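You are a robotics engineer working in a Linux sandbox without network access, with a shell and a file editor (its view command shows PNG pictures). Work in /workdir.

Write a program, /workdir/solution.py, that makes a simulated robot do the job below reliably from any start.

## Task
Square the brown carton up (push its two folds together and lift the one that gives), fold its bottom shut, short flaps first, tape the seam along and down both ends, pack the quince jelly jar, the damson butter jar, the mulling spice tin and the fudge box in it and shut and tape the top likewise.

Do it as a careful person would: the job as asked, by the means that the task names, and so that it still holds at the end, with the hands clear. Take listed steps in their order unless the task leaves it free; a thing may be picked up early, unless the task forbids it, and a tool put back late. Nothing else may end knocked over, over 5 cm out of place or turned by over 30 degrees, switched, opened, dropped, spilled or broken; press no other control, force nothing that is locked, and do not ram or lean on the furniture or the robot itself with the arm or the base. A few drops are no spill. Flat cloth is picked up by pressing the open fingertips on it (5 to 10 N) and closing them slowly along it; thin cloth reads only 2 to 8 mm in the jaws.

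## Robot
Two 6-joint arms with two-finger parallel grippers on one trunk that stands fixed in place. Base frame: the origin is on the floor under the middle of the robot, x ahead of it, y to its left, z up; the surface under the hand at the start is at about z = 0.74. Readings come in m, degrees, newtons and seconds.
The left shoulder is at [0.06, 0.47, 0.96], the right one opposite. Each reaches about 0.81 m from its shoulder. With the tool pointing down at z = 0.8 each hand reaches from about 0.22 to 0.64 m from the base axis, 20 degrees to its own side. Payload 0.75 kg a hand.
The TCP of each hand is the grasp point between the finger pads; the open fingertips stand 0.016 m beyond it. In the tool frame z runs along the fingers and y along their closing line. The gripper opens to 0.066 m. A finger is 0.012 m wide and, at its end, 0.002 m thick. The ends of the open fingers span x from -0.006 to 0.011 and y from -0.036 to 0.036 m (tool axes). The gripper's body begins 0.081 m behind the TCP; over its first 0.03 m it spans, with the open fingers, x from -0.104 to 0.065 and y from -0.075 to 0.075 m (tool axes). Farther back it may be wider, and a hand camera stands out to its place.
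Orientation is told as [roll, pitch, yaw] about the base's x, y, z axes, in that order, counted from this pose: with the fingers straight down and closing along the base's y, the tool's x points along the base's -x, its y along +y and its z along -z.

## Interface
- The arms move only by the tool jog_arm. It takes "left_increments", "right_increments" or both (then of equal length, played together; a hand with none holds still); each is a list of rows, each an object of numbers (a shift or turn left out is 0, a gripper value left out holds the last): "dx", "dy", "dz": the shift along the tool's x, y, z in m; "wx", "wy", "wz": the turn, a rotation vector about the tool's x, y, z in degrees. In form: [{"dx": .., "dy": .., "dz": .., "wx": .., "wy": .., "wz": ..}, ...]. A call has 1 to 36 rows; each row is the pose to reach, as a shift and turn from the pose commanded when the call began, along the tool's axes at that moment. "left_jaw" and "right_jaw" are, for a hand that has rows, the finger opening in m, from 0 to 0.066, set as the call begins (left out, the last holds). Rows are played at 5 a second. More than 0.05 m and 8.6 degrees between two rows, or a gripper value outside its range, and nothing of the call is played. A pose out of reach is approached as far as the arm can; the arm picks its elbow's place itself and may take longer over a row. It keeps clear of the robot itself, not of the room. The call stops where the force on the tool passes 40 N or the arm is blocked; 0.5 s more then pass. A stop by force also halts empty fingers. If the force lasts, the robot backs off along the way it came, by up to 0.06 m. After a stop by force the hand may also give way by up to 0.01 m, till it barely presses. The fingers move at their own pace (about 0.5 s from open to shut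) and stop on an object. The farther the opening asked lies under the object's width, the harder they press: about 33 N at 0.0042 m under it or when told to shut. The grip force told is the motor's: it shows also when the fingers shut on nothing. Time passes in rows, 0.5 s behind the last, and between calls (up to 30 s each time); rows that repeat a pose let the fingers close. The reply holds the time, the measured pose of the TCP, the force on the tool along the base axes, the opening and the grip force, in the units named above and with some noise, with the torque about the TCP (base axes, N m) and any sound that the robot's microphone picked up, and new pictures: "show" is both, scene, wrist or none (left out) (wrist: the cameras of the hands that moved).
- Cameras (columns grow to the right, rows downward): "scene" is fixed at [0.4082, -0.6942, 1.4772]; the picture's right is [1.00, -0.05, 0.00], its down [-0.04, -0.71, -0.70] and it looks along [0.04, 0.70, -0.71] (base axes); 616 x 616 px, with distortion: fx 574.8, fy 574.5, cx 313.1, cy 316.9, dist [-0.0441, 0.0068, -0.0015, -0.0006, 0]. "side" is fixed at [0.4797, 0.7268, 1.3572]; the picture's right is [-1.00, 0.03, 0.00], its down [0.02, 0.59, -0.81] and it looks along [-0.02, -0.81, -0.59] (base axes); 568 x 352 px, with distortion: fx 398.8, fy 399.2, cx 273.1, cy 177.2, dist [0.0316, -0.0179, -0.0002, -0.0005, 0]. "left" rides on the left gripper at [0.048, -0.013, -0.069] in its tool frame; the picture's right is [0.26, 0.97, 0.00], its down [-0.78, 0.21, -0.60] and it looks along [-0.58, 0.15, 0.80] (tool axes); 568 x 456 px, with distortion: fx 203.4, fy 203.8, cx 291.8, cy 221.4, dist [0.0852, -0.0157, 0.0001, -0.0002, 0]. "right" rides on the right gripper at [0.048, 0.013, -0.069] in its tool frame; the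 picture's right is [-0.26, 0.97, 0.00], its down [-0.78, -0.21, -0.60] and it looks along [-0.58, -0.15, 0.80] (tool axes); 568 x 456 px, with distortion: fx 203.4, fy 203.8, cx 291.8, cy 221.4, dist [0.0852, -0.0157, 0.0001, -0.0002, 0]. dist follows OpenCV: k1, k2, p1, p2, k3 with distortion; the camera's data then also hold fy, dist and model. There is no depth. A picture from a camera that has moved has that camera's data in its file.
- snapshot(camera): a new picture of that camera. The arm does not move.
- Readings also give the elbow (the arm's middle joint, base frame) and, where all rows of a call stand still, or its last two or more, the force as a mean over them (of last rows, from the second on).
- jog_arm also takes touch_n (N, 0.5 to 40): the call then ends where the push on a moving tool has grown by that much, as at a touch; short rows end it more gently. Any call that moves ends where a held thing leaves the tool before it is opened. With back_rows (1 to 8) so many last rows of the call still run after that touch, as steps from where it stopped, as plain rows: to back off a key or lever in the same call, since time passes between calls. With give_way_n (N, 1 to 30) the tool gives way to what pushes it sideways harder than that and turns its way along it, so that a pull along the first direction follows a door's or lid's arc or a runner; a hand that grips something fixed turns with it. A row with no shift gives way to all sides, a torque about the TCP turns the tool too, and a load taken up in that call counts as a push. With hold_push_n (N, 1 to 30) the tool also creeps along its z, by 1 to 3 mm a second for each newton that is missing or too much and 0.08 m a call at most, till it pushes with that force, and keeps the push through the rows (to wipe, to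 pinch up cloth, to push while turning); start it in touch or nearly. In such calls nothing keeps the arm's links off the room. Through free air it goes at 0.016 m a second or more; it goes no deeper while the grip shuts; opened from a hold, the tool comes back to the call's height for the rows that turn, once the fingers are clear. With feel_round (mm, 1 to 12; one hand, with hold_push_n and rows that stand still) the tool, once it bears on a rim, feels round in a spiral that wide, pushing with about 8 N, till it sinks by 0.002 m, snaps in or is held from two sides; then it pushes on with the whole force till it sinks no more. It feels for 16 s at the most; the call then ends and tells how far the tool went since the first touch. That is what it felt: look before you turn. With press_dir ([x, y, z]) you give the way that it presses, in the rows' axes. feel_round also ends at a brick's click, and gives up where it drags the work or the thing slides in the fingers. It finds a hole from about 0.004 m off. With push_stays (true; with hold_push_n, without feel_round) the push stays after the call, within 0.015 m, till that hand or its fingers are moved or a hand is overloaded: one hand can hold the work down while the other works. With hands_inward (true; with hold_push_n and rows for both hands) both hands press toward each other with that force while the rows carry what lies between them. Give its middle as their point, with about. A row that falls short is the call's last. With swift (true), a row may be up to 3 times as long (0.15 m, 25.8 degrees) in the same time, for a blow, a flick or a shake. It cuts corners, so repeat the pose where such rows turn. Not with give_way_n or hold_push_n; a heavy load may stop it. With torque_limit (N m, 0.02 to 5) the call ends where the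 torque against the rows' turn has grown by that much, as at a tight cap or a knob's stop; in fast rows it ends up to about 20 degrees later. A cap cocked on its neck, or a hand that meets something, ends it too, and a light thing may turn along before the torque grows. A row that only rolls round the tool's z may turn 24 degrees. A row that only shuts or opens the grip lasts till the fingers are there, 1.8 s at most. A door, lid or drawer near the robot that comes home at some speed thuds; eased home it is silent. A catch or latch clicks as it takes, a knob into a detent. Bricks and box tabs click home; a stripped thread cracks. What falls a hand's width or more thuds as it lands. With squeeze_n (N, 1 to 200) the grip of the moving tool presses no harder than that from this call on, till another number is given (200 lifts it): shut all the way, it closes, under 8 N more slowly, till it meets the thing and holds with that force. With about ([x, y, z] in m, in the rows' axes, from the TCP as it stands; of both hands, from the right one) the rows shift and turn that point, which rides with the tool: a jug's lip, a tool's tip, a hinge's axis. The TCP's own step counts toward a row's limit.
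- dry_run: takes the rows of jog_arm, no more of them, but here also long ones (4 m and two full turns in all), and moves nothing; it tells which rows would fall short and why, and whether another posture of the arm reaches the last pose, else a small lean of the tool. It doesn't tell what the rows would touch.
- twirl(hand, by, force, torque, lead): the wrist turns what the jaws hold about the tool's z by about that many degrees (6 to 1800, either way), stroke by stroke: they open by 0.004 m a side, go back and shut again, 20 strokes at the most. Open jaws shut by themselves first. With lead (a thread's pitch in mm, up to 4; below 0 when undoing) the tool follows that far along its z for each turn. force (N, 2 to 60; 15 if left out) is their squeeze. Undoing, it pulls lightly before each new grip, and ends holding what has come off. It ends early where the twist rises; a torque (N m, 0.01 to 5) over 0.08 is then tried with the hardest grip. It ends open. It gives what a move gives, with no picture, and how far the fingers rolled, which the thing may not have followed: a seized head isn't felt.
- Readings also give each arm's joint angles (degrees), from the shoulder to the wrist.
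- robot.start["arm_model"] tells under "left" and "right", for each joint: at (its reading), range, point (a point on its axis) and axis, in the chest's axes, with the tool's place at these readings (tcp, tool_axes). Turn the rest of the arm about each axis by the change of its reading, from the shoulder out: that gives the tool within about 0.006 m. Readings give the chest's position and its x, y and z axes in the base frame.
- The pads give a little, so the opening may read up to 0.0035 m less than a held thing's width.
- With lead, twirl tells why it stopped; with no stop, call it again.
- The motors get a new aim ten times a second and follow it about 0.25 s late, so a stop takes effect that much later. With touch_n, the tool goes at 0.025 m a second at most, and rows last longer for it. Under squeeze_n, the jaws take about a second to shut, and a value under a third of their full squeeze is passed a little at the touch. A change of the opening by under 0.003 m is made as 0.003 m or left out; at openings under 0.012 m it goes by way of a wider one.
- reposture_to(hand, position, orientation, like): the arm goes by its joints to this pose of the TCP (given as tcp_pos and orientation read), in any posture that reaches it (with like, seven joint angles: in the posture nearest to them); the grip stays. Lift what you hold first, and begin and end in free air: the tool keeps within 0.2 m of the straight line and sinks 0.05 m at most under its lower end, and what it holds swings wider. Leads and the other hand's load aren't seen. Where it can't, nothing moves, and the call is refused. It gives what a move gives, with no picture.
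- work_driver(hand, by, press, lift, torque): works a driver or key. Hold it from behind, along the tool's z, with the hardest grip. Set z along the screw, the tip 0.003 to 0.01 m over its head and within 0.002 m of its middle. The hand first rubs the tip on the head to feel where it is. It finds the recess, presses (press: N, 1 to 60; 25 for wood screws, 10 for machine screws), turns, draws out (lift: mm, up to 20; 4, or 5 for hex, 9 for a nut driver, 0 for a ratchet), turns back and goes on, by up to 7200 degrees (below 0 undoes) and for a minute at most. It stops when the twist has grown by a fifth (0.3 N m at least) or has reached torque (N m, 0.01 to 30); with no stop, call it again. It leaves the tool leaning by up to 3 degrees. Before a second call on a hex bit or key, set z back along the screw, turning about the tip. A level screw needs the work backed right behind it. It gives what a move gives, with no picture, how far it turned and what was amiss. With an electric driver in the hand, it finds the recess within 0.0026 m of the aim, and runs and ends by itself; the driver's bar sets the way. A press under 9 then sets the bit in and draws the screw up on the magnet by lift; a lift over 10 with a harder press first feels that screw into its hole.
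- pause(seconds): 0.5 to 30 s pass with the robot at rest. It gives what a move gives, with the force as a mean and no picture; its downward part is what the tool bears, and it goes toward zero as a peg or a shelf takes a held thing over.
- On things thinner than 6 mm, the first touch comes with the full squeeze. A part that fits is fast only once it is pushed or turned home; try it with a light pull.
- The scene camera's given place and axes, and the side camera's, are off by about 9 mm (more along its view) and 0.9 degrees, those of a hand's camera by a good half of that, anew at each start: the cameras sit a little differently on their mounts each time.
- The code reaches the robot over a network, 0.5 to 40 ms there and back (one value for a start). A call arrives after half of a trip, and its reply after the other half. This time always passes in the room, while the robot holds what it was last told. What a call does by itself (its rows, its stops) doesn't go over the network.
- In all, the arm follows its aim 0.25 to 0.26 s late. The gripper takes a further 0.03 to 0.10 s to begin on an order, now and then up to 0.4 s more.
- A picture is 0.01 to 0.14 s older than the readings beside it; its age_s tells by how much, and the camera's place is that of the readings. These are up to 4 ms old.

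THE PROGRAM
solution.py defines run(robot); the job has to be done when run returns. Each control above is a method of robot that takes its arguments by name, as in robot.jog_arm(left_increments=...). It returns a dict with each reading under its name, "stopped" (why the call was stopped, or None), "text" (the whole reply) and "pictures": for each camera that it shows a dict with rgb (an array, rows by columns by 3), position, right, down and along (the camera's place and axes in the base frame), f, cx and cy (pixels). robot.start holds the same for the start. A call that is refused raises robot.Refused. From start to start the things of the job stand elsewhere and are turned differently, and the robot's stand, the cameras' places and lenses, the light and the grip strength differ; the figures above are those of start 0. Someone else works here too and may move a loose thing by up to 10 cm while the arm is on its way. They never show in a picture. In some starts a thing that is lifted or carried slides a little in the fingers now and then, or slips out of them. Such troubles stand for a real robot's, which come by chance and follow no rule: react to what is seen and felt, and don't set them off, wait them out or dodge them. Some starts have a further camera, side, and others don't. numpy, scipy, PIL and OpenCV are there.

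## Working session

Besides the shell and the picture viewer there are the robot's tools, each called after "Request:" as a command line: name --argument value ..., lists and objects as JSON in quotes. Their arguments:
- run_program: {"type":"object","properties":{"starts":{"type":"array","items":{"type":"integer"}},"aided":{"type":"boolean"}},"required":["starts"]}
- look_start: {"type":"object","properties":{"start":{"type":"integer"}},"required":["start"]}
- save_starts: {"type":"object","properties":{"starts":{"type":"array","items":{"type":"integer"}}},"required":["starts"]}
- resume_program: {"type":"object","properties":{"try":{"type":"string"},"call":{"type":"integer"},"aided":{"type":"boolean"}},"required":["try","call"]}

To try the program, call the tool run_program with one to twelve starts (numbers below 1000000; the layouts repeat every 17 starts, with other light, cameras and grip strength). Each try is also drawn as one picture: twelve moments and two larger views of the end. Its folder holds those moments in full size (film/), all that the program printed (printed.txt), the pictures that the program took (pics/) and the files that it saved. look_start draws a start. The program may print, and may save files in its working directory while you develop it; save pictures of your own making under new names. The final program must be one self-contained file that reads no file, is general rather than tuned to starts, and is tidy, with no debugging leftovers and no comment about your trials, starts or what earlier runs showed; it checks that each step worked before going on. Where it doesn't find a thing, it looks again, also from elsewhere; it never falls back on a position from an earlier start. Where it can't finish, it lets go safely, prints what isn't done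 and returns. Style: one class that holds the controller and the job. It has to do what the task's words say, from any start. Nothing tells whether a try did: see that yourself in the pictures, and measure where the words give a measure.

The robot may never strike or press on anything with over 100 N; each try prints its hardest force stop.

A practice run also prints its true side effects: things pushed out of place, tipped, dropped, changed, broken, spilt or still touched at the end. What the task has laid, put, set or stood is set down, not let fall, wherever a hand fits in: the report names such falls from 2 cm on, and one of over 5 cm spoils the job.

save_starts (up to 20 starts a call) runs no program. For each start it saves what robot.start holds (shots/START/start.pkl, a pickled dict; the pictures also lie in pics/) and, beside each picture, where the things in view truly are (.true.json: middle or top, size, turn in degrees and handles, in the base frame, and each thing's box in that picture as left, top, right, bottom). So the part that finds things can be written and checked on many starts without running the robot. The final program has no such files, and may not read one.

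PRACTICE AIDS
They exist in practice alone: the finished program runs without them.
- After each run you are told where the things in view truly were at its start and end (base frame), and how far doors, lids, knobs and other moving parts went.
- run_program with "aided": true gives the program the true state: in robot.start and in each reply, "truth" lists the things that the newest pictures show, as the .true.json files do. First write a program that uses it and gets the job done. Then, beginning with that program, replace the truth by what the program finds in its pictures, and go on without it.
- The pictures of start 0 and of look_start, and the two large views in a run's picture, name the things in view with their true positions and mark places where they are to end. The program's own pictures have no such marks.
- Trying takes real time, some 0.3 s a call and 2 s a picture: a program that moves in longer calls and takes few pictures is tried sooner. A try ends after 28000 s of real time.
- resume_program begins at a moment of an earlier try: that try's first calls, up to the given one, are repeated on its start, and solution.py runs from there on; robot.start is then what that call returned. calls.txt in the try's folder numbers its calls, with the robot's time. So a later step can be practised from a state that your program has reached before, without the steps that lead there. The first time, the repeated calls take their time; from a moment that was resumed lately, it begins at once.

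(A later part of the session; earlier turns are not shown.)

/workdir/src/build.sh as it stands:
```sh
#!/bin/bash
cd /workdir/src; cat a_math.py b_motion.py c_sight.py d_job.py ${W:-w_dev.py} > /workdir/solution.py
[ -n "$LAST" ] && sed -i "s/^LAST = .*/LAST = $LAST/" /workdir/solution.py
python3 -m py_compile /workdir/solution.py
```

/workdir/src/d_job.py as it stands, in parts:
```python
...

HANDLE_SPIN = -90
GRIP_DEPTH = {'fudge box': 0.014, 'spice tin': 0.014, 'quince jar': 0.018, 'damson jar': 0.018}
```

```bash
cd /workdir/src; sed -n 276,322p d_job.py; echo -----; cat w_dev.py; echo ----; cat fake2.py
```

```text
        head = vec(0.15, 0, -0.025)
        point = middle + rot_z(yaw) @ (head + rot_y(droop) @ (GUN_GRIP - head))
        return point + vec(0, 0, height - TCP_TO_TIP), aim(yaw, 0, 180)

    def gun_pose(self, a, h, tilt, b=0.0):
        """The right hand's pose for the roller's middle at a, b, h, the handle tilted toward the near end."""
        offset, tilt_error, side_error = self.gun_error
        gun = rot_z(self.turn) @ rot_x(-side_error) @ rot_y(tilt_error - tilt) @ np.array([[0, 1, 0], [0, 0, -1], [-1, 0, 0]])
        axes = gun @ rot_y(-GUN_DROOP) @ TOOL_DOWN @ rot_z(180)
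        return self.at(*(vec(a, b, h) - offset)) + gun @ (GUN_GRIP - GUN_ROLLER) + TCP_TO_TIP * axes[:, 2], axes

    def suit_gun_to_wrist(self):
        """The wrist has a dead sector; there the jaws turn the gun by a few degrees as they shut."""
        middle, yaw = self.gun
        grip = middle + rot_z(yaw) @ GUN_GRIP
        toward = np.degrees(np.arctan2(grip[1] - SHOULDER['right'][1], grip[0] - SHOULDER['right'][0]))
        if abs(yaw - toward) < 10:
            yaw = toward + (10 if yaw - toward > -3 else -10)
        self.gun = grip - rot_z(yaw) @ GUN_GRIP, yaw

    def take_gun(self):
        self.suit_gun_to_wrist()
        self.move(right=self.gun_grip(0, 0.16), right_jaw=OPEN, swing=True)
        self.find_gun()
        self.suit_gun_to_wrist()
        self.move(right=self.gun_grip(0, 0.07), swing=True)
        self.move(right=[self.gun_grip(0, 0.04), self.gun_grip(0)], step=0.018)
        self.take('right', 'tape gun', 0.015, 0.035, hold=4, squeeze_n=10)
        self.move(right=[self.gun_grip(droop) for droop in sweep(4, GUN_DROOP, 4)])
        self.grip('right', 0.0, squeeze_n=200)
        self.gun_lifted = True
        self.move(right=self.gun_grip(GUN_DROOP, 0.07))
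        self.gun_error = vec(0, -0.005, -0.01), 0.0, 0.0

    def put_gun_back(self):
        self.move(right=self.gun_grip(GUN_DROOP, 0.09), swing=True)
        self.gun_lifted = False
        self.move(right=[self.gun_grip(GUN_DROOP, 0.02)] + [self.gun_grip(droop) for droop in sweep(GUN_DROOP, 0, 5)],
                  step=0.02)
        self.release('right', OPEN)
        self.move(right=self.gun_grip(0, 0.18))
        self.find_gun()

    def fetch_gun(self):
        self.retry(self.take_gun, 'right')
        self.move(right=[self.gun_pose(0.13, 0.06, 14, -0.14), self.gun_pose(0.143, 0.045, 14)], swing=True)
        for _ in range(2):
-----


# ======================================================================== development wrapper
import glob, os, pickle, time, traceback


def rpy_of(axes):
    return Rotation.from_matrix(axes @ TOOL_DOWN).as_euler('xyz', degrees=True)


def true_standing(T):
    c = T['brown carton']; A = (c['yaw'] + 90) % 180 - 90; P = {'front': np.array(c['centre'][:2])}
    for k in ('left', 'right', 'back'):
        for n, f in ((k + ' wall', 'centre'), (k + ' bottom flap', 'pivot'), (k + ' top flap', 'pivot')):
            if n in T: P[k] = np.array(T[n][f][:2]); break
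    if 'back' in P: m = (P['front'] + P['back']) / 2
    elif 'left' in P and 'right' in P: m = (P['left'] + P['right']) / 2
    else: m = np.array(T['inside']['top'][:2])
    d = rot_z(-A)[:2, :2] @ (P['front'] - m); skew = np.degrees(np.arctan(d[0] / d[1]))
    flaps = {}
    for n, t in T.items():
        if 'flap' in n and t['pivot'][2] > c['centre'][2]:
            d = rot_z(-A)[:2, :2] @ (np.array(t['pivot'][:2]) - m)
            flaps[(FAR if d[0] > 0 else NEAR) if n.split()[0] in ('left', 'right') else (LEFT if d[1] > 0 else RIGHT)] = t['now']
    return m, A, skew, flaps


def true_opening(T):
    return T['left wall']['now'] if 'left wall' in T else T['right wall']['now'] if 'right wall' in T else 180 - T['back wall']['now'] if 'back wall' in T else np.nan


def true_roller(T, centre, turn, rim):
    t = T.get('red tape gun')
    if not t or 'handles' not in t: return None
    M = rot_z(turn); d = M.T @ (vec(*t['handles'][0]) - vec(*t['centre'])); c = M.T @ (vec(*t['centre']) - vec(*centre, rim))
    lam = np.degrees(np.arctan2(-d[0], d[2]) - np.arctan2(.0165, .093)); side = t['tilt'] - 90
    z = -.1415 * cos(lam) - .05 * sin(lam)
    return c + vec(.1415 * sin(lam) - .05 * cos(lam), -z * sin(side), z * cos(side)), lam, side


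TRUE_NAME = {'fudge box': 'fudge box', 'spice tin': 'mulling spice tin', 'quince jar': 'quince jelly jar', 'damson jar': 'damson butter jar'}


class Logged(CartonPacker):
    KEEP = ('robot', 'out', 'log', 'reading', 'began', 'looks', 'T')

    def __init__(self, robot):
        self.n = 0; self.out = open('out.txt', 'w'); self.log = []; self.looks = []; self.began = time.time(); self.T = {}; self.first = 0
        self.note_truth(robot.start)
        super().__init__(robot)
        if robot.start['time'] > 0:
            key = self.key(robot.start)
            best = (1e9,)
            for f in sorted(glob.glob('/workdir/runs/*/states.pkl'))[::-1]:
                for k, v in pickle.load(open(f, 'rb')).items():
                    d = np.abs(np.subtract(k, key)); d = max(d[0] * 0.002, d[1:].max())
                    if d < best[0]: best = (d, f, v)
            if best[0] > 0.006: raise SystemExit('no state for ' + str(key))
            self.__dict__.update(best[2]); self.__dict__.setdefault('packing_place', vec(.345, -.052)); self.say('resumed', best[:2], self.first)

    @staticmethod
    def key(r): return (round(r['time'], 1), *r['left_tcp_pos'], *r['right_tcp_pos'])

    def say(self, *a): print(*a, file=self.out, flush=True)

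    def note_truth(self, reply):
        if 'truth' in reply: self.T = {t['name'].replace('brown carton ', ''): t for t in reply['truth']}

    def truth_text(self):
        T, o = self.T, ''
        if 'brown carton' in T:
            c = T['brown carton']
            if 60 < c['tilt'] < 120:
                try:
                    m, A, sk, fl = true_standing(T)
                    o += f"S({m[0]*1000:.0f},{m[1]*1000:.0f},{c['centre'][2]*1000:.0f}) A{A:.0f} t{c['tilt']} sk{sk:.0f} " + ' '.join('FLNR'[k] + f'{v:.0f}' for k, v in sorted(fl.items()))
                except Exception: o += 'S?'
            else: o += f"C({c['centre'][0]*1000:.0f},{c['centre'][1]*1000:.0f},{c['centre'][2]*1000:.0f}) y{c['yaw']:.0f} t{c['tilt']} th{true_opening(T):.0f}"
        return o

    def call(self, control, **arguments):
        reply = super().call(control, **arguments); self.n += 1; self.note_truth(reply)
        self.log.append(dict(n=self.n, control=control, L={k: v for k, v in reply.items() if k != 'pictures'}))
        if control == 'jog_arm': self.pending = [h for h in HANDS if h + '_increments' in arguments]
        return reply

    def move(self, *a, **k):
        import sys
        f = sys._getframe(1)
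        while f.f_code.co_name in ('move', 'grip', 'feel', 'take', 'release', 'after_stop', 'carry', 'drag'): f = f.f_back
        n = len(self.sounds)
        try: super().move(*a, **k)
        finally:
            L = self.reading; s = f"[{self.n}] {f.f_code.co_name}:{f.f_lineno} t={L['time']} {self.truth_text()}"
            for h in HANDS:
                if k.get(h) is not None: s += f" |{h[0]} e={np.round(self.lag(h)*1000).astype(int)} F={np.round(L[h+'_wrist_force']).astype(int)} w={L[h+'_grip_width']*1000:.0f}"
            if self.sounds[n:]: s += ' HEARD ' + ','.join(self.sounds[n:])
            if L.get('stopped'): s += ' STOP ' + L['stopped'][:90]
            self.say(s + self.extra())
            self.log[-1]['goal'] = dict(self.goal); self.log[-1]['at'] = (f.f_code.co_name, f.f_lineno)

    def extra(self):
        s = ''
        if getattr(self, 'gun_error', None) is not None and self.T.get('red tape gun', {}).get('tilt', 0) > 65:
            r = true_roller(self.T, self.centre, self.turn, self.rim)
            if r: s += f" roller{np.round(r[0]*1000).astype(int)} l{r[1]:.0f} s{r[2]}"
        elif self.T.get('red tape gun', {}).get('tilt', 0) > 1: t = self.T['red tape gun']; s += f" G{t['centre']} y{t['yaw']} t{t['tilt']}"
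        for k, n in TRUE_NAME.items():
            t = self.T.get(n)
            if t and (t['foot_top_z'][0] > .7495 or t['tilt'] > 1): s += f" {k[:3]}{np.round(np.array(t['centre'])*1000).astype(int)}t{t['tilt']}"
        return s

    def work(self):
        S = {}; steps = self.steps()
        try:
            for i in range(self.first, min(len(steps), LAST + 1)):
                self.first = i
                if self.n:
                    S[self.key(self.reading)] = pickle.loads(pickle.dumps({k: v for k, v in self.__dict__.items() if k not in self.KEEP}))
                    pickle.dump(S, open('states.pkl', 'wb'))
                self.say(f'=== {i} {steps[i][0]} call={self.n} t={self.reading["time"]} W={time.time()-self.began:.0f}')
                steps[i][1]()
            self.say('=== END', self.reading['time'])
        except Exception:
            self.say('=== FAILED', traceback.format_exc()[-900:])
            if 'Fake' in str(self.robot): raise
            for c in self.robot.start['pictures']: self.call('snapshot', camera=c)
        finally:
            pickle.dump(self.log, open('log.pkl', 'wb')); pickle.dump(self.looks, open('looks.pkl', 'wb'))


class Aided(Logged):
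    """Perception by the true state; takes the pictures for later work on the eyes."""

    def shoot(self, tag, *cams):
        import sys
        f = sys._getframe(2); T = {}; pics = {}
        for c in cams:
            if c == 'side' and not self.has_side: continue
            r = self.call('snapshot', camera=c); T.update(self.T)
            p = r['pictures'][c]; pics[c] = {k: v for k, v in p.items() if k != 'rgb'}
            if 'rgb' in p: pics[c]['sum'] = int(p['rgb'].sum())
        self.T = T
        self.looks.append(dict(tag=tag, at=(f.f_code.co_name, f.f_lineno), step=self.first, n=self.n, T=T, pics=pics, L={k: v for k, v in self.reading.items() if k not in ('pictures', 'truth')},
                               goal=dict(self.goal), sense=dict(self.sense), belief={k: pickle.loads(pickle.dumps(getattr(self, k, None))) for k in ('centre', 'turn', 'rim', 'opening', 'flaps', 'skew', 'goods', 'gun')}))
        return T

    def init_sight(self):
        super().init_sight(); self.has_side = 'side' in self.robot.start['pictures']; self.packed = set()

    def find_flat_carton(self): self.see_lying_carton()

    def see_lying_carton(self, close=False):
        T = self.shoot('lying', 'left', 'right', 'side', 'scene'); c = T['brown carton']
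        self.centre, self.turn, self.opening = np.array(c['centre'][:2]), c['yaw'] + 90, true_opening(T)

    def see_standing_carton(self, close=False):
        T = self.shoot('standing', 'left', 'right', 'side', 'scene')
        self.centre, self.turn, self.skew, flaps = true_standing(T)
        for k, v in flaps.items(): self.flaps[k] = v
        self.say('   see', self.truth_text(), self.inside_text())

    def inside_text(self):
        s = ''
        for k, n in TRUE_NAME.items():
            t = self.T.get(n)
            if t:
                d = rot_z(-self.turn) @ (vec(*t['centre']) - vec(*self.centre, FLOOR))
                if abs(d[0]) < .12 and abs(d[1]) < .08: s += f" {k[:3]}{np.round(d*1000).astype(int)}t{t['tilt']}"
        return s

    def find_goods(self):
        T = self.shoot('goods', 'left', 'scene')
        for k, n in TRUE_NAME.items():
            if n in T and (k in self.goods or self.first == 0): self.goods[k] = (np.array(T[n]['centre'][:2]), T[n]['yaw'])

    def find_gun(self):
        T = self.shoot('gun', 'right', 'scene')
        if 'red tape gun' in T: t = T['red tape gun']; self.gun = (np.array(t['centre']), t['yaw']); self.say('   gun', t['centre'], t['yaw'], t['tilt'])

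    def see_roller(self, a, h, tilt, pressed=False):
        T = self.shoot('roller', 'left', 'right', 'side', 'scene'); r = true_roller(T, self.centre, self.turn, self.rim)
        if r is None or 'Fake' in str(self.robot): return
        off, dl, ds = self.gun_error
        if pressed: self.gun_error = off + vec(0, r[0][1], 0), dl, ds + r[2]
        else:
            (p, R), (g, G) = self.pose('right'), self.goal['right']
            slack = rot_z(-self.turn) @ (p + R @ G.T @ (self.at(a, 0, h) - g) - self.at(a, 0, h))
            self.gun_error = off + r[0] - vec(a, 0, h) - slack, dl + r[1] - tilt, ds + r[2]
        self.say('   gun_error', np.round(self.gun_error[0] * 1000), np.round(self.gun_error[1:]))

    def see_tape(self): self.shoot('tape', 'left', 'right', 'side', 'scene')


LAST = 99


def run(robot):
    Aided(robot).work()
----
"offline reach and clearance check of solution.py with an ideal robot"
import sys,os,json,pickle,importlib.util,numpy as np
sys.path.insert(0,'/workdir/dev'); import geo
from scipy.spatial import cKDTree
sp=importlib.util.spec_from_file_location('sol','/workdir/solution.py'); S=importlib.util.module_from_spec(sp); sp.loader.exec_module(S)
from scipy.spatial.transform import Rotation as Rot
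np.set_printoptions(precision=3,suppress=True,linewidth=200)
GUN={0:(.543,-.572,-13),1:(.472,-.578,21),4:(.427,-.459,17)}
try: GUN.update({int(k):v for k,v in json.load(open('/workdir/src/guns.json')).items()})
except FileNotFoundError: pass
class Fake:
    def __init__(s,k):
        s.start=pickle.load(open(f'/workdir/shots/{k}/start.pkl','rb'))
    def snapshot(s,camera): return {'pictures':{camera:{}}}
class Job(getattr(S,"Exp",S.Aided)):
    def setup(s,k):
        s.k=k; s.warn={}; T={}
        for c in ('scene','side','left','right'):
            try:
                for t in json.load(open(f'/workdir/shots/{k}/pics/000_{c}.true.json'))['things']: T[t['name']]=t
            except FileNotFoundError: pass
        s.T0=T; s.w={h:.066 for h in S.HANDS}; s.t=0; s.cx=T['brown carton']['centre'][0]; s.opened=False
    def flag(s,what,v):
        f=sys._getframe(1)
        while f.f_code.co_name in ('move','carry','drag','grip','feel','commands','flag','plan','<dictcomp>'): f=f.f_back
        key=(s.first,f.f_code.co_name,f.f_lineno,what); s.warn[key]=min(s.warn.get(key,1e9),round(v))
    def pose(s,h):
        if not hasattr(s,'goal'): return s.read_pose(h)
        return (s.goal[h][0]+[0,.012,0],s.goal[h][1]) if h=='right' and s.first==1 and s.goal[h][0][2]>.8 else s.goal[h]
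    def lag(s,h): return np.array([0,0,-.01*(s.first in (5,16) and (S.rot_z(-s.turn)@(s.goal[h][0]-s.at(0,0,0)))[0]<-.16)])
    def width(s,h): return {2:.003,3:.003,8:.003,14:.003,4:.022,15:.022}.get(s.first,.052)
    def feel(s,steps,tries):
        n=1
        s.move(**{h:(s.goal[h][0]+(2 if s.first==1 else 4)*d,s.goal[h][1]) for h,d in steps.items()}); s.t+=2.5; return True
    def squeeze(s,lag): s.t+=3; return -.01
    def call(s,control,**a):
        s.n+=1; s.log.append({})
        if control=='jog_arm':
            for h in S.HANDS:
                if h+'_jaw' in a: s.w[h]=a[h+'_jaw']
                if h+'_increments' in a:
                    r=np.array([[0]*6]+[list(x.values()) for x in a[h+'_increments']]); n=len(r)-1
                    assert np.linalg.norm(np.diff(r[:,:3],axis=0),axis=1).max()<.05,'row too long '+str(np.linalg.norm(np.diff(r[:,:3],axis=0),axis=1))+str(s.joints[h])
                    R=Rot.from_rotvec(r[:,3:],degrees=True); assert np.degrees((R[:-1].inv()*R[1:]).magnitude()).max()<8.6,'row turns too far'
            s.t+=n*.2+.55
        if control=='reposture_to': s.t+=2.5
        s.reading['time']=round(s.t,1); return {}
    def reach(s,h,pose,near):
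        q=S.inverse(h,pose,near)
        if q is None:
            import lib0
            raise RuntimeError(f'{h} {pose[0]} z{pose[1][:,2]} q={lib0.ik(h,pose[0]-.016*pose[1][:,2],pose[1],near)}')
        return q
    def commands(s,h,path):
        r=super().commands(h,path); Q=np.array([s.joints[h]]+[c[1] for c in r]); s.cur=getattr(s,'cur',{}); s.cur[h]=path
        if s.first:
            m=np.abs(np.diff(Q,axis=0)).max()
            if m>15: s.flag(h+' fast joint',-m)
        m=np.minimum(Q-S.JOINT_RANGE[:,0],S.JOINT_RANGE[:,1]-Q)
        if m.min()<6: s.flag(h+f' limit q{m.min(0).argmin()+1}',m.min())
        if Q[:,2].min()<24: s.flag(h+' stretched',Q[:,2].min())
        if np.abs(Q[:,4]).min()<12: s.flag(h+' wrist straight',np.abs(Q[:,4]).min())
        G=geo.hand(s.w[h])-[0,0,.016]; body=G[G[:,2]<-.05]
        for p,R in path:
            P=p+body@R.T
            d=P[:,2].min()-.74
            if d<.015: s.flag(h+' table',d*1000)
            d=np.hypot(np.maximum(P[:,0]-.18,0),np.maximum(P[:,2]-.833,0)).min()
            if d<.02: s.flag(h+' platform',d*1000)
            m=(np.abs(P[:,1]-s.T0['brown carton']['centre'][1]-.05)<.28)&(P[:,2]<1.05)
            d=((s.cx+.17-P[m,0])*.906+(P[m,2]-.74)*.42).min() if m.any() else 1
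            if d<.02: s.flag(h+' leaflet',d*1000)
            P=p+G@R.T
            for n,(c,y) in s.goods.items():
                if s.first>=9 and n==list(S.GOODS)[s.first-9 if s.first<13 else 0]: continue
                d=np.hypot(np.maximum(np.linalg.norm(P[:,:2]-c,axis=1)-(.036 if n[0]=='f' else .027),0),np.maximum(P[:,2]-.748-S.GOODS[n][1],0)).min()
                if d<.012: s.flag(h+' '+n,d*1000)
        return r
    def move(s,*a,**k):
        s.cur={}; old=dict(s.goal); S.CartonPacker.move(s,*a,**k)
        n=max(len(v) for v in s.cur.values()); P={h:s.cur.get(h,[old[h]]*n) for h in S.HANDS}
        for i in range(n):
            C=[P[h][i][0]+(geo.hand(s.w[h])-[0,0,.016])@P[h][i][1].T for h in S.HANDS]
            d=cKDTree(C[0]).query(C[1])[0].min()
            if d<.03: s.flag('hands',d*1000)
    def see_lying_carton(s,close=False):
        who=sys._getframe(1).f_code.co_name
        if s.first==0: s.centre,s.turn=np.array(s.T0['brown carton']['centre'][:2]),0
        if who=='centre_carton': s.centre=s.centre+sys._getframe(1).f_locals['way'][:2]
        if who=='square_up': s.opened=True
        s.opening=48 if s.opened else 2
    def see_standing_carton(s,close=False):
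        if s.first==7: s.flaps[:]=0
        if s.first==9: s.flaps[1]=-52
        if s.first==14 and sys._getframe(1).f_code.co_name=='shut_flaps': s.flaps[:]=0
        if s.first in (3,14) and sys._getframe(1).f_code.co_name=='hold_seam': s.flaps[1]=30
    def find_goods(s):
        if s.first==0: s.goods={k:(np.array(s.T0[n]['centre'][:2]),s.T0[n]['yaw']) for k,n in S.TRUE_NAME.items()}
    def find_gun(s):
        c=s.T0['brown carton']['centre']; g=GUN.get(s.k,(c[0]+.06,max(c[1]-.43,-.62),5)); s.gun=(np.array([g[0],g[1],.769]),g[2])
    def see_roller(s,*a,**k): pass
    def see_tape(s):
        if s.first==5: s.centre=s.at(float(os.environ.get('DA',.035)),0,0)[:2]
    def shoot(s,*a): return {}
os.makedirs('/tmp/fk',exist_ok=True); os.chdir('/tmp/fk'); W={}
for k in map(int,sys.argv[1:] or range(17)):
    j=Job(Fake(k)); j.setup(k)
    try: j.work(); print(k,'ok',round(j.t),end='; ')
    except Exception as e:
        import traceback; tb=[f for f in traceback.extract_tb(e.__traceback__) if f.name not in ('move','commands','reach','work','swinging_path','<module>','call')]
        print(k,'FAIL step',j.first,e,[(f.name,f.lineno) for f in tb])
    for key,v in j.warn.items(): W.setdefault(key,[]).append((k,v))
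print()
for key in sorted(W):
    v=W[key]; print(*key,':',' '.join(f'{a}:{b}' for a,b in v) if len(v)<6 else f'{len(v)} layouts, worst {min(v,key=lambda x:x[1])}')
```

```bash
cd /workdir/src; sed -i 's/^HANDLE_SPIN = -90/HANDLE_SPIN = 90/' d_job.py; bash build.sh; time python3 fake2.py 16; sed -n 258,278p d_job.py; ls /workdir/runs | tail -5
```

```text
16 ok 510; 
2 stand_up 470 right platform : 16:18
2 stand_up 471 right platform : 16:16
2 take 283 right platform : 16:20
3 fold_right_flap 553 right fast joint : 16:-24
3 fold_short_flaps 523 hands : 16:14
3 fold_short_flaps 525 hands : 16:28
3 hold_seam 573 hands : 16:28
3 hold_seam 576 right fast joint : 16:-17
3 twist_left_flap 540 hands : 16:24
3 twist_left_flap 540 left platform : 16:19
5 lay_tape 658 left fast joint : 16:-16
9 place 808 hands : 16:19
9 release 290 hands : 16:19
14 fold_right_flap 553 right fast joint : 16:-56
14 fold_right_flap 556 right limit q6 : 16:4
14 fold_right_flap 557 right limit q6 : 16:4
14 fold_short_flaps 519 left fast joint : 16:-16
14 fold_short_flaps 523 hands : 16:14
14 fold_short_flaps 525 hands : 16:28
14 hold_seam 568 left platform : 16:3
14 hold_seam 569 left platform : 16:0
14 hold_seam 573 hands : 16:28
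14 hold_seam 576 right fast joint : 16:-19
14 twist_left_flap 540 hands : 16:24
14 twist_left_flap 540 left platform : 16:0
16 lay_tape 653 right platform : 16:7
16 lay_tape 658 left fast joint : 16:-19

        self.held['left'] = None
        self.move(left=self.pinch(55), left_jaw=0.014, hold=1)
        self.move(left=[self.pinch(45, 0.07), self.pinch(30, 0.09, 0.05)])
        self.move(left=(self.at(-0.13, 0.03, 0.11), axes), left_jaw=OPEN, swing=True)
        self.see_standing_carton(close=True)
        start = self.flaps[LEFT] - 15
        self.move(left=[raised(push(start), 0.04)] + [push(angle) for angle in sweep(start, 90)]
                  + [(self.at(-0.02, 0, -0.035), axes)], step=0.02)
        self.move(right=(self.at(0.05, -0.07, 0.07), self.goal['right'][1]))
        self.move(right=self.lookout('right'), swing=True)
        self.see_standing_carton(close=True)

    # ---------------------------------------------------------------- taping

    def gun_grip(self, droop, height=0.0):
        """The right hand's pose on the gun at its resting place, the handle lifted so that the head droops."""
        middle, yaw = self.gun
        head = vec(0.15, 0, -0.025)
        point = middle + rot_z(yaw) @ (head + rot_y(droop) @ (GUN_GRIP - head))
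        return point + vec(0, 0, height - TCP_TO_TIP), aim(yaw, 0, 180)
050_start16
051_start16
052_start16
053_start16
054_start16
real	0m5.100s
user	0m5.150s
sys	0m0.080s
```

Request:
resume_program --try "054_start16" --call 225 --aided true

```text
start 16: the program ran to its end; ended at 315 s after 33 calls; force stops 1, the hardest at 40 N; side effects: gift carton back is still touched; gift carton front top is still touched; fudge box is still touched; picture: runs/055_start16/film.png
truly, at the start (base frame, m): brown carton middle [0.37, -0.19, 0.742], turned -90.0 degrees; quince jelly jar middle [0.45, 0.175, 0.784], turned -84.0 degrees; brown carton inside top [0.325, -0.19, 0.818], turned -90.0 degrees; damson butter jar middle [0.45, 0.085, 0.784], turned -84.0 degrees; mulling spice tin middle [0.35, 0.175, 0.773], turned -98.0 degrees; fudge box middle [0.35, 0.085, 0.766], turned -87.0 degrees; preserves board middle [0.4, 0.13, 0.744], turned -90.0 degrees; brown carton left bottom flap middle [0.285, -0.155, 0.748], turned to 0.0 degrees (shut 90.0, open 0.0); brown carton left wall middle [0.37, -0.155, 0.748], turned to 2.0 degrees (shut 90.0, open 0.0); brown carton front bottom flap middle [0.281, -0.19, 0.742], turned to 0.0 degrees (shut 90.0, open 0.0); brown carton left top flap middle [0.455, -0.155, 0.748], turned to 0.0 degrees (shut 90.0, open 0.0); brown carton back bottom flap middle [0.281, -0.34, 0.751], turned to 0.0 degrees (shut 90.0, open 0.0); brown carton back wall middle [0.37, -0.34, 0.751], turned to 178.0 degrees (shut 90.0, open 0.0); brown carton front top flap middle [0.459, -0.19, 0.742], turned to 0.0 degrees (shut 90.0, open 0.0); brown carton right bottom flap middle [0.285, -0.375, 0.744], turned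 to -0.0 degrees (shut 90.0, open 0.0); brown carton right wall middle [0.37, -0.375, 0.744], turned to 2.0 degrees (shut 90.0, open 0.0)
truly, at the end (base frame, m): brown carton middle [0.355, -0.098, 0.788], turned 170.0 degrees; quince jelly jar middle [0.45, 0.175, 0.784], turned -84.0 degrees; brown carton inside top [0.373, -0.016, 0.817], turned 170.0 degrees; damson butter jar middle [0.45, 0.085, 0.784], turned -84.0 degrees; mulling spice tin middle [0.35, 0.175, 0.773], turned -98.0 degrees; fudge box middle [0.409, 0.003, 0.926], turned 175.0 degrees; brown carton front top flap middle [0.349, -0.167, 0.843], turned to -6.7 degrees (shut 90.0, open 0.0); brown carton back wall middle [0.383, 0.0, 0.904], turned to 91.6 degrees (shut 90.0, open 0.0); brown carton back top flap middle [0.379, -0.067, 0.961], turned to 0.8 degrees (shut 90.0, open 0.0); brown carton back bottom flap middle [0.378, 0.014, 0.842], turned to 90.0 degrees (shut 90.0, open 0.0); brown carton left bottom flap middle [0.443, -0.027, 0.805], turned to 89.7 degrees (shut 90.0, open 0.0); brown carton left top flap middle [0.474, -0.133, 0.887], turned to -0.0 degrees (shut 90.0, open 0.0); brown carton right top flap middle [0.255, -0.093, 0.916], turned to 0.0 degrees (shut 90.0, open 0.0); brown carton left wall middle [0.478, -0.069, 0.832], turned to 88.4 degrees (shut 90.0, open 0.0); brown carton right bottom flap middle [0.3, 0.0, 0.825], turned to 89.7 degrees (shut 90.0, open 0.0); brown carton front bottom flap middle [0.365, -0.035, 0.784], turned to 89.8 degrees (shut 90.0, open 0.0)
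truly, parts that move: brown carton left bottom flap turns from 90 (shut) to 0 (open) degrees: 0 at the start, 0 to 89.9 on the way, 89.7 at the end; brown carton left wall turns from 90 (shut) to 0 (open) degrees: 2 at the start, 2 to 88.4 on the way, 88.4 at the end; brown carton front bottom flap turns from 90 (shut) to 0 (open) degrees: 0 at the start, 0 to 89.9 on the way, 89.8 at the end; brown carton left top flap turns from 90 (shut) to 0 (open) degrees: 0 at the start, 0 to 0 on the way, -0 at the end; brown carton back bottom flap turns from 90 (shut) to 0 (open) degrees: 0 at the start, 0 to 90.2 on the way, 90 at the end; brown carton back wall turns from 90 (shut) to 0 (open) degrees: 178 at the start, 91.6 to 178 on the way, 91.6 at the end; brown carton front top flap turns from 90 (shut) to 0 (open) degrees: 0 at the start, -6.7 to 1.7 on the way, -6.7 at the end; brown carton right bottom flap turns from 90 (shut) to 0 (open) degrees: -0 at the start, -0 to 89.9 on the way, 89.7 at the end
```

```bash
cat /workdir/dev/lg.sh; ls /workdir/runs | tail -2
```

```text
#!/bin/bash
# lg.sh run-glob step [pattern]: the log from that step on
for d in /workdir/runs/$1; do echo "# $(basename $d)"; sed -n "/^=== $2 /,\$p" $d/out.txt | grep -E "${3:-.}" | grep -v -E '^ +(\^|~|self\.|File|try|steps|paths|return|raise)' | sed -E 's/ S\(/(/; s/fold_//; s/_flaps//; s/ t=[0-9.]+//; s/\[ +/[/g; s/  +/ /g; s/-0 /0 /g' | cut -c1-${W:-190}; done
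054_start16
055_start16
```

```bash
cd /workdir; W=200 dev/lg.sh "055*" 8
```

```text
# 055_start16
=== 8 spread the top flaps call=225 W=0
[226] take_handle:739(350,-136,793) A0 t90 sk-2 F0 L1 R1 |r e=[2 1 1] F=[4 3 -3] w=50
 see(350,-136,793) A0 t90 sk-2 F0 L1 N0 R1 
[231] take_handle:741(350,-136,793) A0 t90 sk-2 F0 L1 N0 R1 |r e=[-1 0 2] F=[2 1 6] w=50
[232] take_handle:742(351,-136,792) A0 t90 sk-1 F0 L1 N0 R2 |r e=[-1 0 -1] F=[2 3 7] w=2
[233] spread:762 C(345,-162,815) y-180 t31 th88 |r e=[1 1 -1] F=[4 2 3] w=2
[234] spread:763 C(344,-162,816) y-180 t30 th88 |l e=[1 0 1] F=[-11 17 -4] w=66
 see C(344,-162,816) y-180 t30 th88 
[239] spread:765 C(344,-162,814) y180 t29 th88 |l e=[1 0 1] F=[-8 14 2] w=66
[240] spread:766 C(344,-162,815) y180 t29 th88 |l e=[0 -1 -4] F=[3 -5 -5] w=66
=== 9 pack the fudge box call=240 W=54
[241] pick:776 C(343,-192,816) y-180 t30 th88 |r e=[0 -1 -1] F=[3 1 4] w=2
[242] pick:777 C(343,-192,816) y-180 t30 th88 |l e=[1 -1 -3] F=[10 -15 -2] w=66
[245] pick:779 C(342,-192,816) y-180 t30 th88 |l e=[1 -1 4] F=[0 -2 6] w=66
[248] pick:781 C(342,-192,815) y-180 t30 th88 |l e=[1 -2 2] F=[3 -1 5] w=66
[249] pick:782 C(342,-192,815) y-180 t30 th88 |l e=[0 -2 0] F=[-5 10 4] w=50
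[250] pick:783 C(342,-192,815) y-180 t30 th88 |l e=[-2 0 -6] F=[1 -1 -10] w=50 fud[347 87 924]t1
[251] place:804 C(343,-80,815) y-180 t30 th88 |r e=[0 -2 -1] F=[-8 -5 3] w=2 fud[348 86 926]t1
[252] place:805 C(344,-79,816) y-180 t29 th88 |l e=[1 1 -5] F=[11 -12 -1] w=50 fud[346 88 938]t12
 see C(344,-79,816) y-180 t29 th88 
[258] place:807 C(355,-98,788) y170 t42 th88 |r e=[5 -10 -14] F=[1 -15 -17] w=5 fud[409 3 926]t41
[258] place:807 C(355,-98,788) y170 t42 th88 |l e=[7 8 9] F=[4 9 8] w=54 fud[409 3 926]t41
=== FAILED rk
RuntimeError: the left arm was blocked
```

View /workdir/runs/055_start16/film.png

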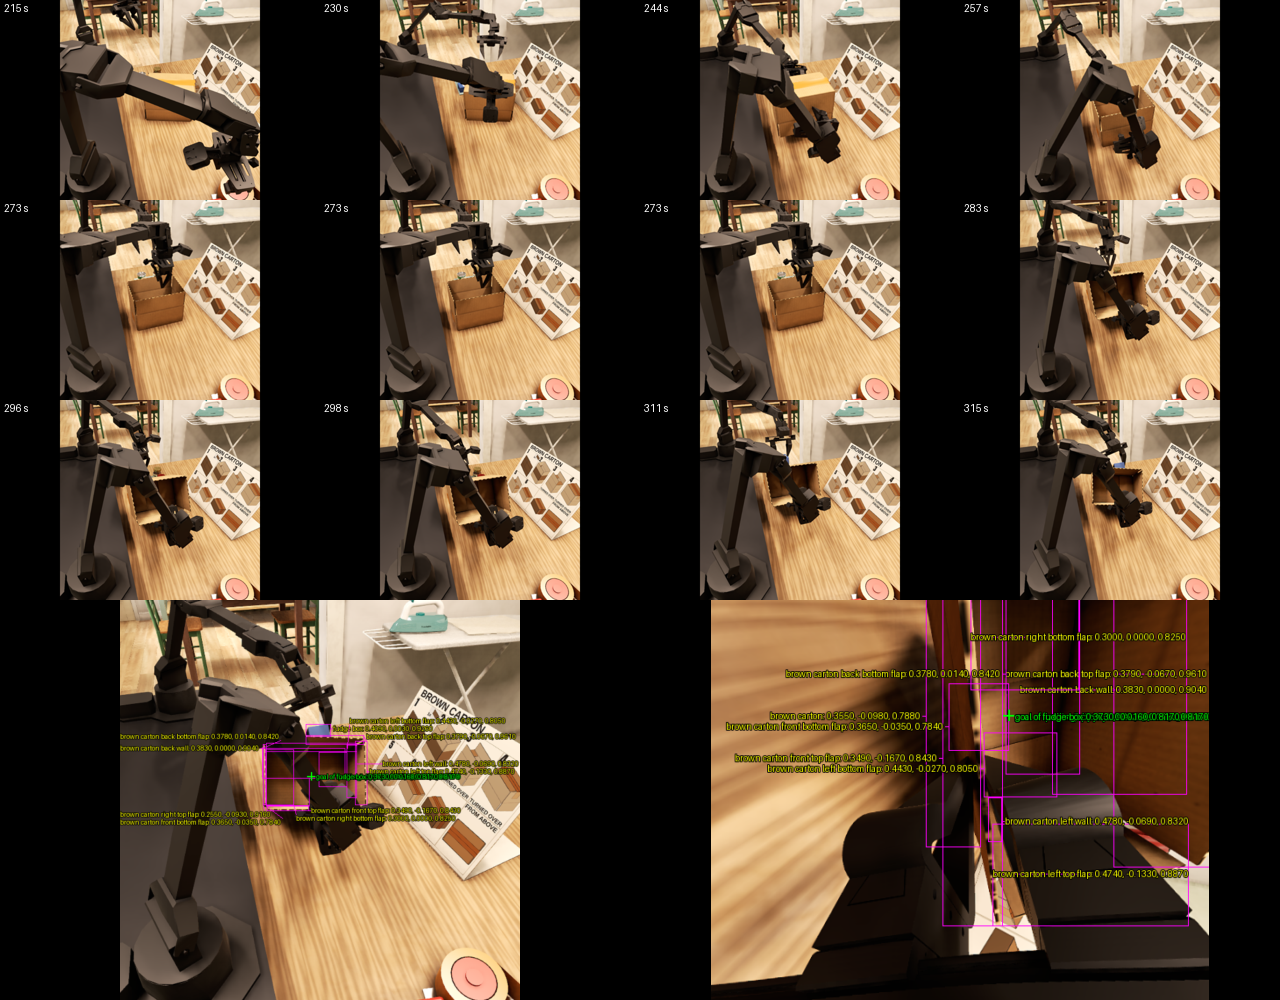

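```bash
cd /workdir; ls runs/054_start16; W=200 dev/lg.sh "054*" 8 | head -60; grep -n "def spread_flaps" -A22 runs/054_start16/solution.py
```

```text
calls.txt
film
film.png
log.pkl
looks.pkl
out.txt
pics
printed.txt
solution.py
states.pkl
# 054_start16
=== 8 spread the top flaps call=225 W=221
 see(350,-136,793) A0 t90 sk-2 F0 L1 N0 R1 
[230] spread:755(350,-136,793) A0 t90 sk-2 F0 L1 N0 R1 |l e=[2 2 2] F=[-11 16 -3] w=66 |r e=[0 -1 -1] F=[1 -1 -6] w=66
[231] spread:756(348,-134,793) A2 t90 sk-1 F0 L-102 N0 R-112 |l e=[0 -2 9] F=[-11 16 7] w=66 |r e=[3 0 3] F=[1 -2 10] w=66
[232] spread:757(348,-132,793) A2 t90 sk-1 F0 L-51 N0 R-56 |l e=[-1 0 -5] F=[0 -1 -6] w=66 |r e=[0 -1 -3] F=[0 1 -8] w=66
[233] spread:758(348,-132,793) A2 t90 sk-1 F0 L-51 N0 R-56 |l e=[1 0 -2] F=[5 -14 3] w=66 |r e=[1 0 -2] F=[7 3 6] w=66
 see(348,-132,793) A2 t90 sk-1 F0 L-51 N0 R-56 
=== 9 pack the fudge box call=237 W=258
[238] pick:766(348,-132,793) A2 t90 sk-1 F0 L-51 N0 R-56 |l e=[0 -1 0] F=[-8 12 -2] w=66
[241] pick:768(348,-132,793) A2 t90 sk-1 F0 L-51 N0 R-56 |l e=[2 -1 3] F=[0 -3 5] w=66
[244] pick:770(348,-132,793) A2 t90 sk-1 L-51 N0 R-56 |l e=[2 -1 2] F=[1 -2 4] w=66
[245] pick:771(348,-132,793) A2 t90 sk-1 L-51 N0 R-56 |l e=[1 -1 -1] F=[2 -3 6] w=50
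[246] pick:772(348,-132,793) A2 t90 sk-1 F0 L-51 N0 R-56 |l e=[0 2 -6] F=[1 0 -9] w=50 fud[349 89 924]t0
[247] push_left:738(348,-132,793) A2 t90 sk-1 F0 L-51 N0 R-56 |r e=[0 -2 0] F=[-11 3 2] w=66 fud[349 88 926]t0
[248] push_left:739(348,-132,793) A2 t90 sk-1 F0 L-51 N0 R-56 |r e=[2 -1 -1] F=[-7 -2 6] w=66 fud[349 88 927]t0
[249] push_left:741(346,-48,793) A1 t90 sk-1 F0 L-51 R-56 |r e=[1 -1 -2] F=[-6 -5 7] w=66 fud[349 87 928]t0
[250] push_left:742(346,-48,793) A0 t90 sk-2 F0 L-51 N0 R-56 |r e=[1 0 -3] F=[-1 1 -8] w=66 fud[349 87 929]t0
[251] pack_fudge:805(346,-48,793) A0 t90 sk-2 F0 L-51 N0 R-56 |r e=[2 -2 -1] F=[7 7 5] w=66 fud[349 87 930]t0
[252] place:793(346,-48,793) A0 t90 sk-2 F0 L-51 N0 R-56 |l e=[0 0 -6] F=[11 -12 -1] w=50 fud[349 90 938]t12
 see(346,-48,793) A0 t90 sk-2 F0 L-51 N0 R-56 
[257] place:795(346,-48,793) A0 t90 sk-2 F0 L-51 N0 R-56 |l e=[1 1 -1] F=[-9 20 -1] w=50 fud[404 -62 825]t22
[258] place:796(346,-48,793) A0 t90 sk-2 F0 L-51 R-56 |l e=[1 1 1] F=[-10 20 1] w=50 fud[404 -61 781]t21
[259] place:797(346,-48,792) A0 t90 sk-2 F0 L-50 R-56 |l e=[2 -2 3] F=[2 -6 2] w=63
[260] place:798(346,-48,792) A0 t90 sk-2 F0 L-50 N0 R-56 |l e=[1 -2 -3] F=[10 -12 0] w=63
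 see(346,-48,792) A0 t90 sk-2 F0 L-50 N0 R-56 fud[62 -14 17]t0
=== 10 pack the tin call=264 W=400
[265] pick:766(346,-48,792) A0 t90 sk-2 F0 L-50 N0 R-56 |l e=[1 0 -2] F=[10 -11 0] w=66
[268] pick:768(346,-48,792) A0 t90 sk-2 F0 L-50 N0 R-56 |l e=[1 0 0] F=[1 -1 5] w=66
[271] pick:770(346,-48,792) A0 t90 sk-2 L-50 N0 R-56 |l e=[2 1 1] F=[1 -1 6] w=66
[272] pick:771(346,-48,792) A0 t90 sk-2 L-50 N0 R-56 |l e=[2 1 0] F=[-2 2 6] w=51 spi[352 177 774]t3
[273] pick:772(346,-48,792) A0 t90 sk-2 F0 L-50 N0 R-56 |l e=[0 1 -3] F=[2 0 -9] w=51 spi[350 176 921]t4
[274] place:793(346,-48,792) A0 t90 sk-2 F0 L-50 N0 R-56 |l e=[2 0 -2] F=[-10 9 -3] w=51 spi[348 91 940]t12
 see(346,-48,792) A0 t90 sk-2 F0 L-50 N0 R-56 fud[62 -14 17]t0
[279] place:795(346,-48,792) A0 t90 sk-2 F0 L-50 N0 R-56 |l e=[1 1 1] F=[-13 20 -2] w=51 spi[342 -82 828]t6
[280] place:796(346,-48,792) A0 t90 sk-2 F0 N0 R-56 |l e=[1 0 1] F=[-11 20 1] w=51 spi[342 -83 782]t4
[281] place:797(346,-48,792) A0 t90 sk-2 F0 N0 R-56 |l e=[2 -2 1] F=[5 -7 2] w=63
[282] place:798(346,-48,792) A0 t90 sk-2 F0 L-50 N0 R-56 |l e=[1 1 -2] F=[9 -11 -1] w=63
 see(346,-48,792) A0 t90 sk-2 F0 L-50 N0 R-56 fud[62 -14 17]t0 spi[-7 -37 20]t0
=== 11 pack the quince jar call=286 W=478
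[287] pick:766(346,-48,792) A0 t90 sk-2 F0 L-50 N0 R-56 |l e=[0 -1 1] F=[-14 10 -3] w=66
[290] pick:768(346,-48,792) A0 t90 sk-2 F0 L-50 N0 R-56 |l e=[1 1 1] F=[2 -2 5] w=66
[293] pick:770(346,-48,792) A0 t90 sk-2 F0 L-50 N0 R-56 |l e=[3 0 2] F=[3 0 5] w=66
[294] pick:771(346,-48,792) A0 t90 sk-2 F0 L-50 N0 R-56 |l e=[1 0 0] F=[3 -1 6] w=44
[295] pick:772(346,-48,792) A0 t90 sk-2 F0 L-50 N0 R-56 |l e=[1 1 -7] F=[0 -1 -10] w=44 qui[450 177 905]t2
[296] place:793(346,-48,792) A0 t90 sk-2 F0 L-50 N0 R-56 |l e=[1 1 -5] F=[13 -14 -1] w=44 qui[346 91 945]t11
 see(346,-48,792) A0 t90 sk-2 F0 L-50 N0 R-56 fud[62 -14 17]t0 spi[-7 -37 20]t0
[301] place:795(346,-48,792) A0 t90 sk-2 F0 L-50 N0 R-56 |l e=[1 1 0] F=[1 0 2] w=44 qui[341 -15 835]t5
[302] place:796(346,-48,792) A0 t90 sk-2 F0 L-50 N0 |l e=[1 2 0] F=[-9 16 1] w=44 qui[341 -13 789]t2
[303] place:797(346,-48,793) A0 t90 sk-2 F0 L-50 N0 |l e=[3 -1 2] F=[-9 16 1] w=64
[304] place:798(346,-48,793) A0 t90 sk-2 F0 L-50 N0 R-55 |l e=[2 -2 -3] F=[10 -14 1] w=64
 see(346,-48,793) A0 t90 sk-2 F0 L-50 N0 R-55 fud[62 -14 17]t0 spi[-7 -36 21]t0 qui[-5 33 32]t0
=== 12 pack the damson jar call=308 W=559
[309] pick:766(346,-48,793) A0 t90 sk-2 F0 L-50 N0 R-55 |l e=[0 -1 0] F=[-14 13 -3] w=64
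[312] pick:768(346,-48,793) A0 t90 sk-2 F0 L-61 N0 R-55 |l e=[1 0 3] F=[1 0 7] w=64
[315] pick:770(348,-51,793) A-1 t90 sk-2 F0 L-106 N0 R-55 |l e=[7 -5 31] F=[-4 5 30] w=66
[316] pick:771(354,-41,803) A-3 t94 sk-1 F0 L-101 R-55 |l e=[-4 -20 33] F=[-13 3 28] w=0 fud[416 -61 771]t4 spi[347 -76 776]t4 qui[353 -7 782]t4 dam[454 89 786]t8
=== FAILED Traceback (most recent call last):
RuntimeError: the damson jar is not in the jaws
744:    def spread_flaps(self):
745-        """Bends both long flaps outward at once, to make room for the hand."""
746-        self.see_standing_carton()
747-
748-        def inside(hand, angle, height=0.0):
749-            side = 1 if hand == 'left' else -1
750-            axes = lean(self.turn - 90 * side, np.interp(angle, (0, 60), (24, 4)), aim(self.turn + SPREAD_SPIN[hand], 0))
751-            inner_finger = self.on_flap(LEFT if side > 0 else RIGHT, -angle, 0.052) + vec(0, 0, height)
752-            outward = axes[:, 1] * np.sign(axes[:, 1] @ rot_z(self.turn)[:, 1] * side)
753-            return inner_finger + outward * np.interp(angle, (0, 60), (0.033, 0.033)), axes
754-
755-        self.move(**self.both(lambda hand: inside(hand, -15, 0.06)), left_jaw=OPEN, right_jaw=OPEN, swing=True)
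756-        self.move(**self.both(lambda hand: [inside(hand, -15)] + [inside(hand, angle) for angle in sweep(0, 112, 8)]))
757-        self.move(**self.both(lambda hand: [inside(hand, 80), inside(hand, 50, 0.02), inside(hand, 40, 0.09)]))
758-        self.move(**self.both(self.lookout), swing=True)
759-        self.see_standing_carton()
760-
761-    def grasp_pose(self, name, azimuth, tilt, height=0.0):
762-        return vec(*self.goods[name][0], BOARD + GOODS[name][1] - GRIP_DEPTH[name] + height), aim(azimuth, tilt)
763-
764-    def pick(self, name, tilt):
765-        azimuth = self.choose_azimuth(name, tilt)
766-        self.move(left=self.grasp_pose(name, azimuth, tilt, 0.13), left_jaw=OPEN, swing=True)
```

```bash
cd /workdir; sed -n 733,742p runs/054_start16/solution.py; grep -n "SPREAD_SPIN =" runs/054_start16/solution.py; sed -n 240,260p src/d_job.py
```

```text
    def push_left(self, lane):
        """Pushes the upright carton to the left with the right hand's open fingers."""
        if lane < self.centre[1] + 0.01:
            return
        self.move(right=self.clamp('right', 0.13, 0.03, 35, 0), right_jaw=OPEN, swing=True)
        self.move(right=[self.clamp('right', gap, -0.06, 27, 0) for gap in (0.09, 0.01)])
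        self.turn, self.centre = 0, vec(self.centre[0], lane)
        self.move(right=self.clamp('right', 0, -0.06, 27, 0), step=0.014)
        self.move(right=[self.clamp('right', 0.09, -0.06, 27, 0), self.clamp('right', 0.14, 0.05, 35, 0)])
852:SPREAD_SPIN = {'left': 0, 'right': 0}
                return self.at(-0.04, -np.interp(angle, (-60, -30), (0.17, 0.105)), np.interp(angle, (-60, -30), (0.0, 0.03))), axes
            return self.on_flap(RIGHT, angle, np.interp(angle, (-30, 30, 90), (0.05, 0.056, 0.046)), -0.04), axes

        start = max(self.flaps[RIGHT] - 30, -60)
        self.move(right=(self.at(0.0, -0.035, 0.11), lean(self.turn + 90, 15, aim(self.turn, 0, -90))))
        self.move(right=[(self.at(-0.02, -0.15, 0.11), aim(self.turn + 90, 35)),
                         (push(start)[0] + rot_z(self.turn) @ vec(0, -0.02, 0), axes)])
        self.see_standing_carton(close=True)
        self.move(right=[push(angle) for angle in sweep(start, 95)])
        self.move(right=[(self.at(0.045, -0.032, -0.004), axes), (self.at(0.045, -0.032, -0.012), axes)], right_jaw=0.03)

    def hold_seam(self):
        """Presses both long flaps down with the left hand's open fingers, one on each."""
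        axes = aim(self.turn, 50)

        def push(angle):
            finger = self.on_flap(LEFT, angle, np.interp(angle, (50, 90), (0.055, 0.04)), 0.02)
            return finger - rot_z(self.turn) @ vec(0, 0.034, 0), axes

        self.held['left'] = None
        self.move(left=self.pinch(55), left_jaw=0.014, hold=1)
```

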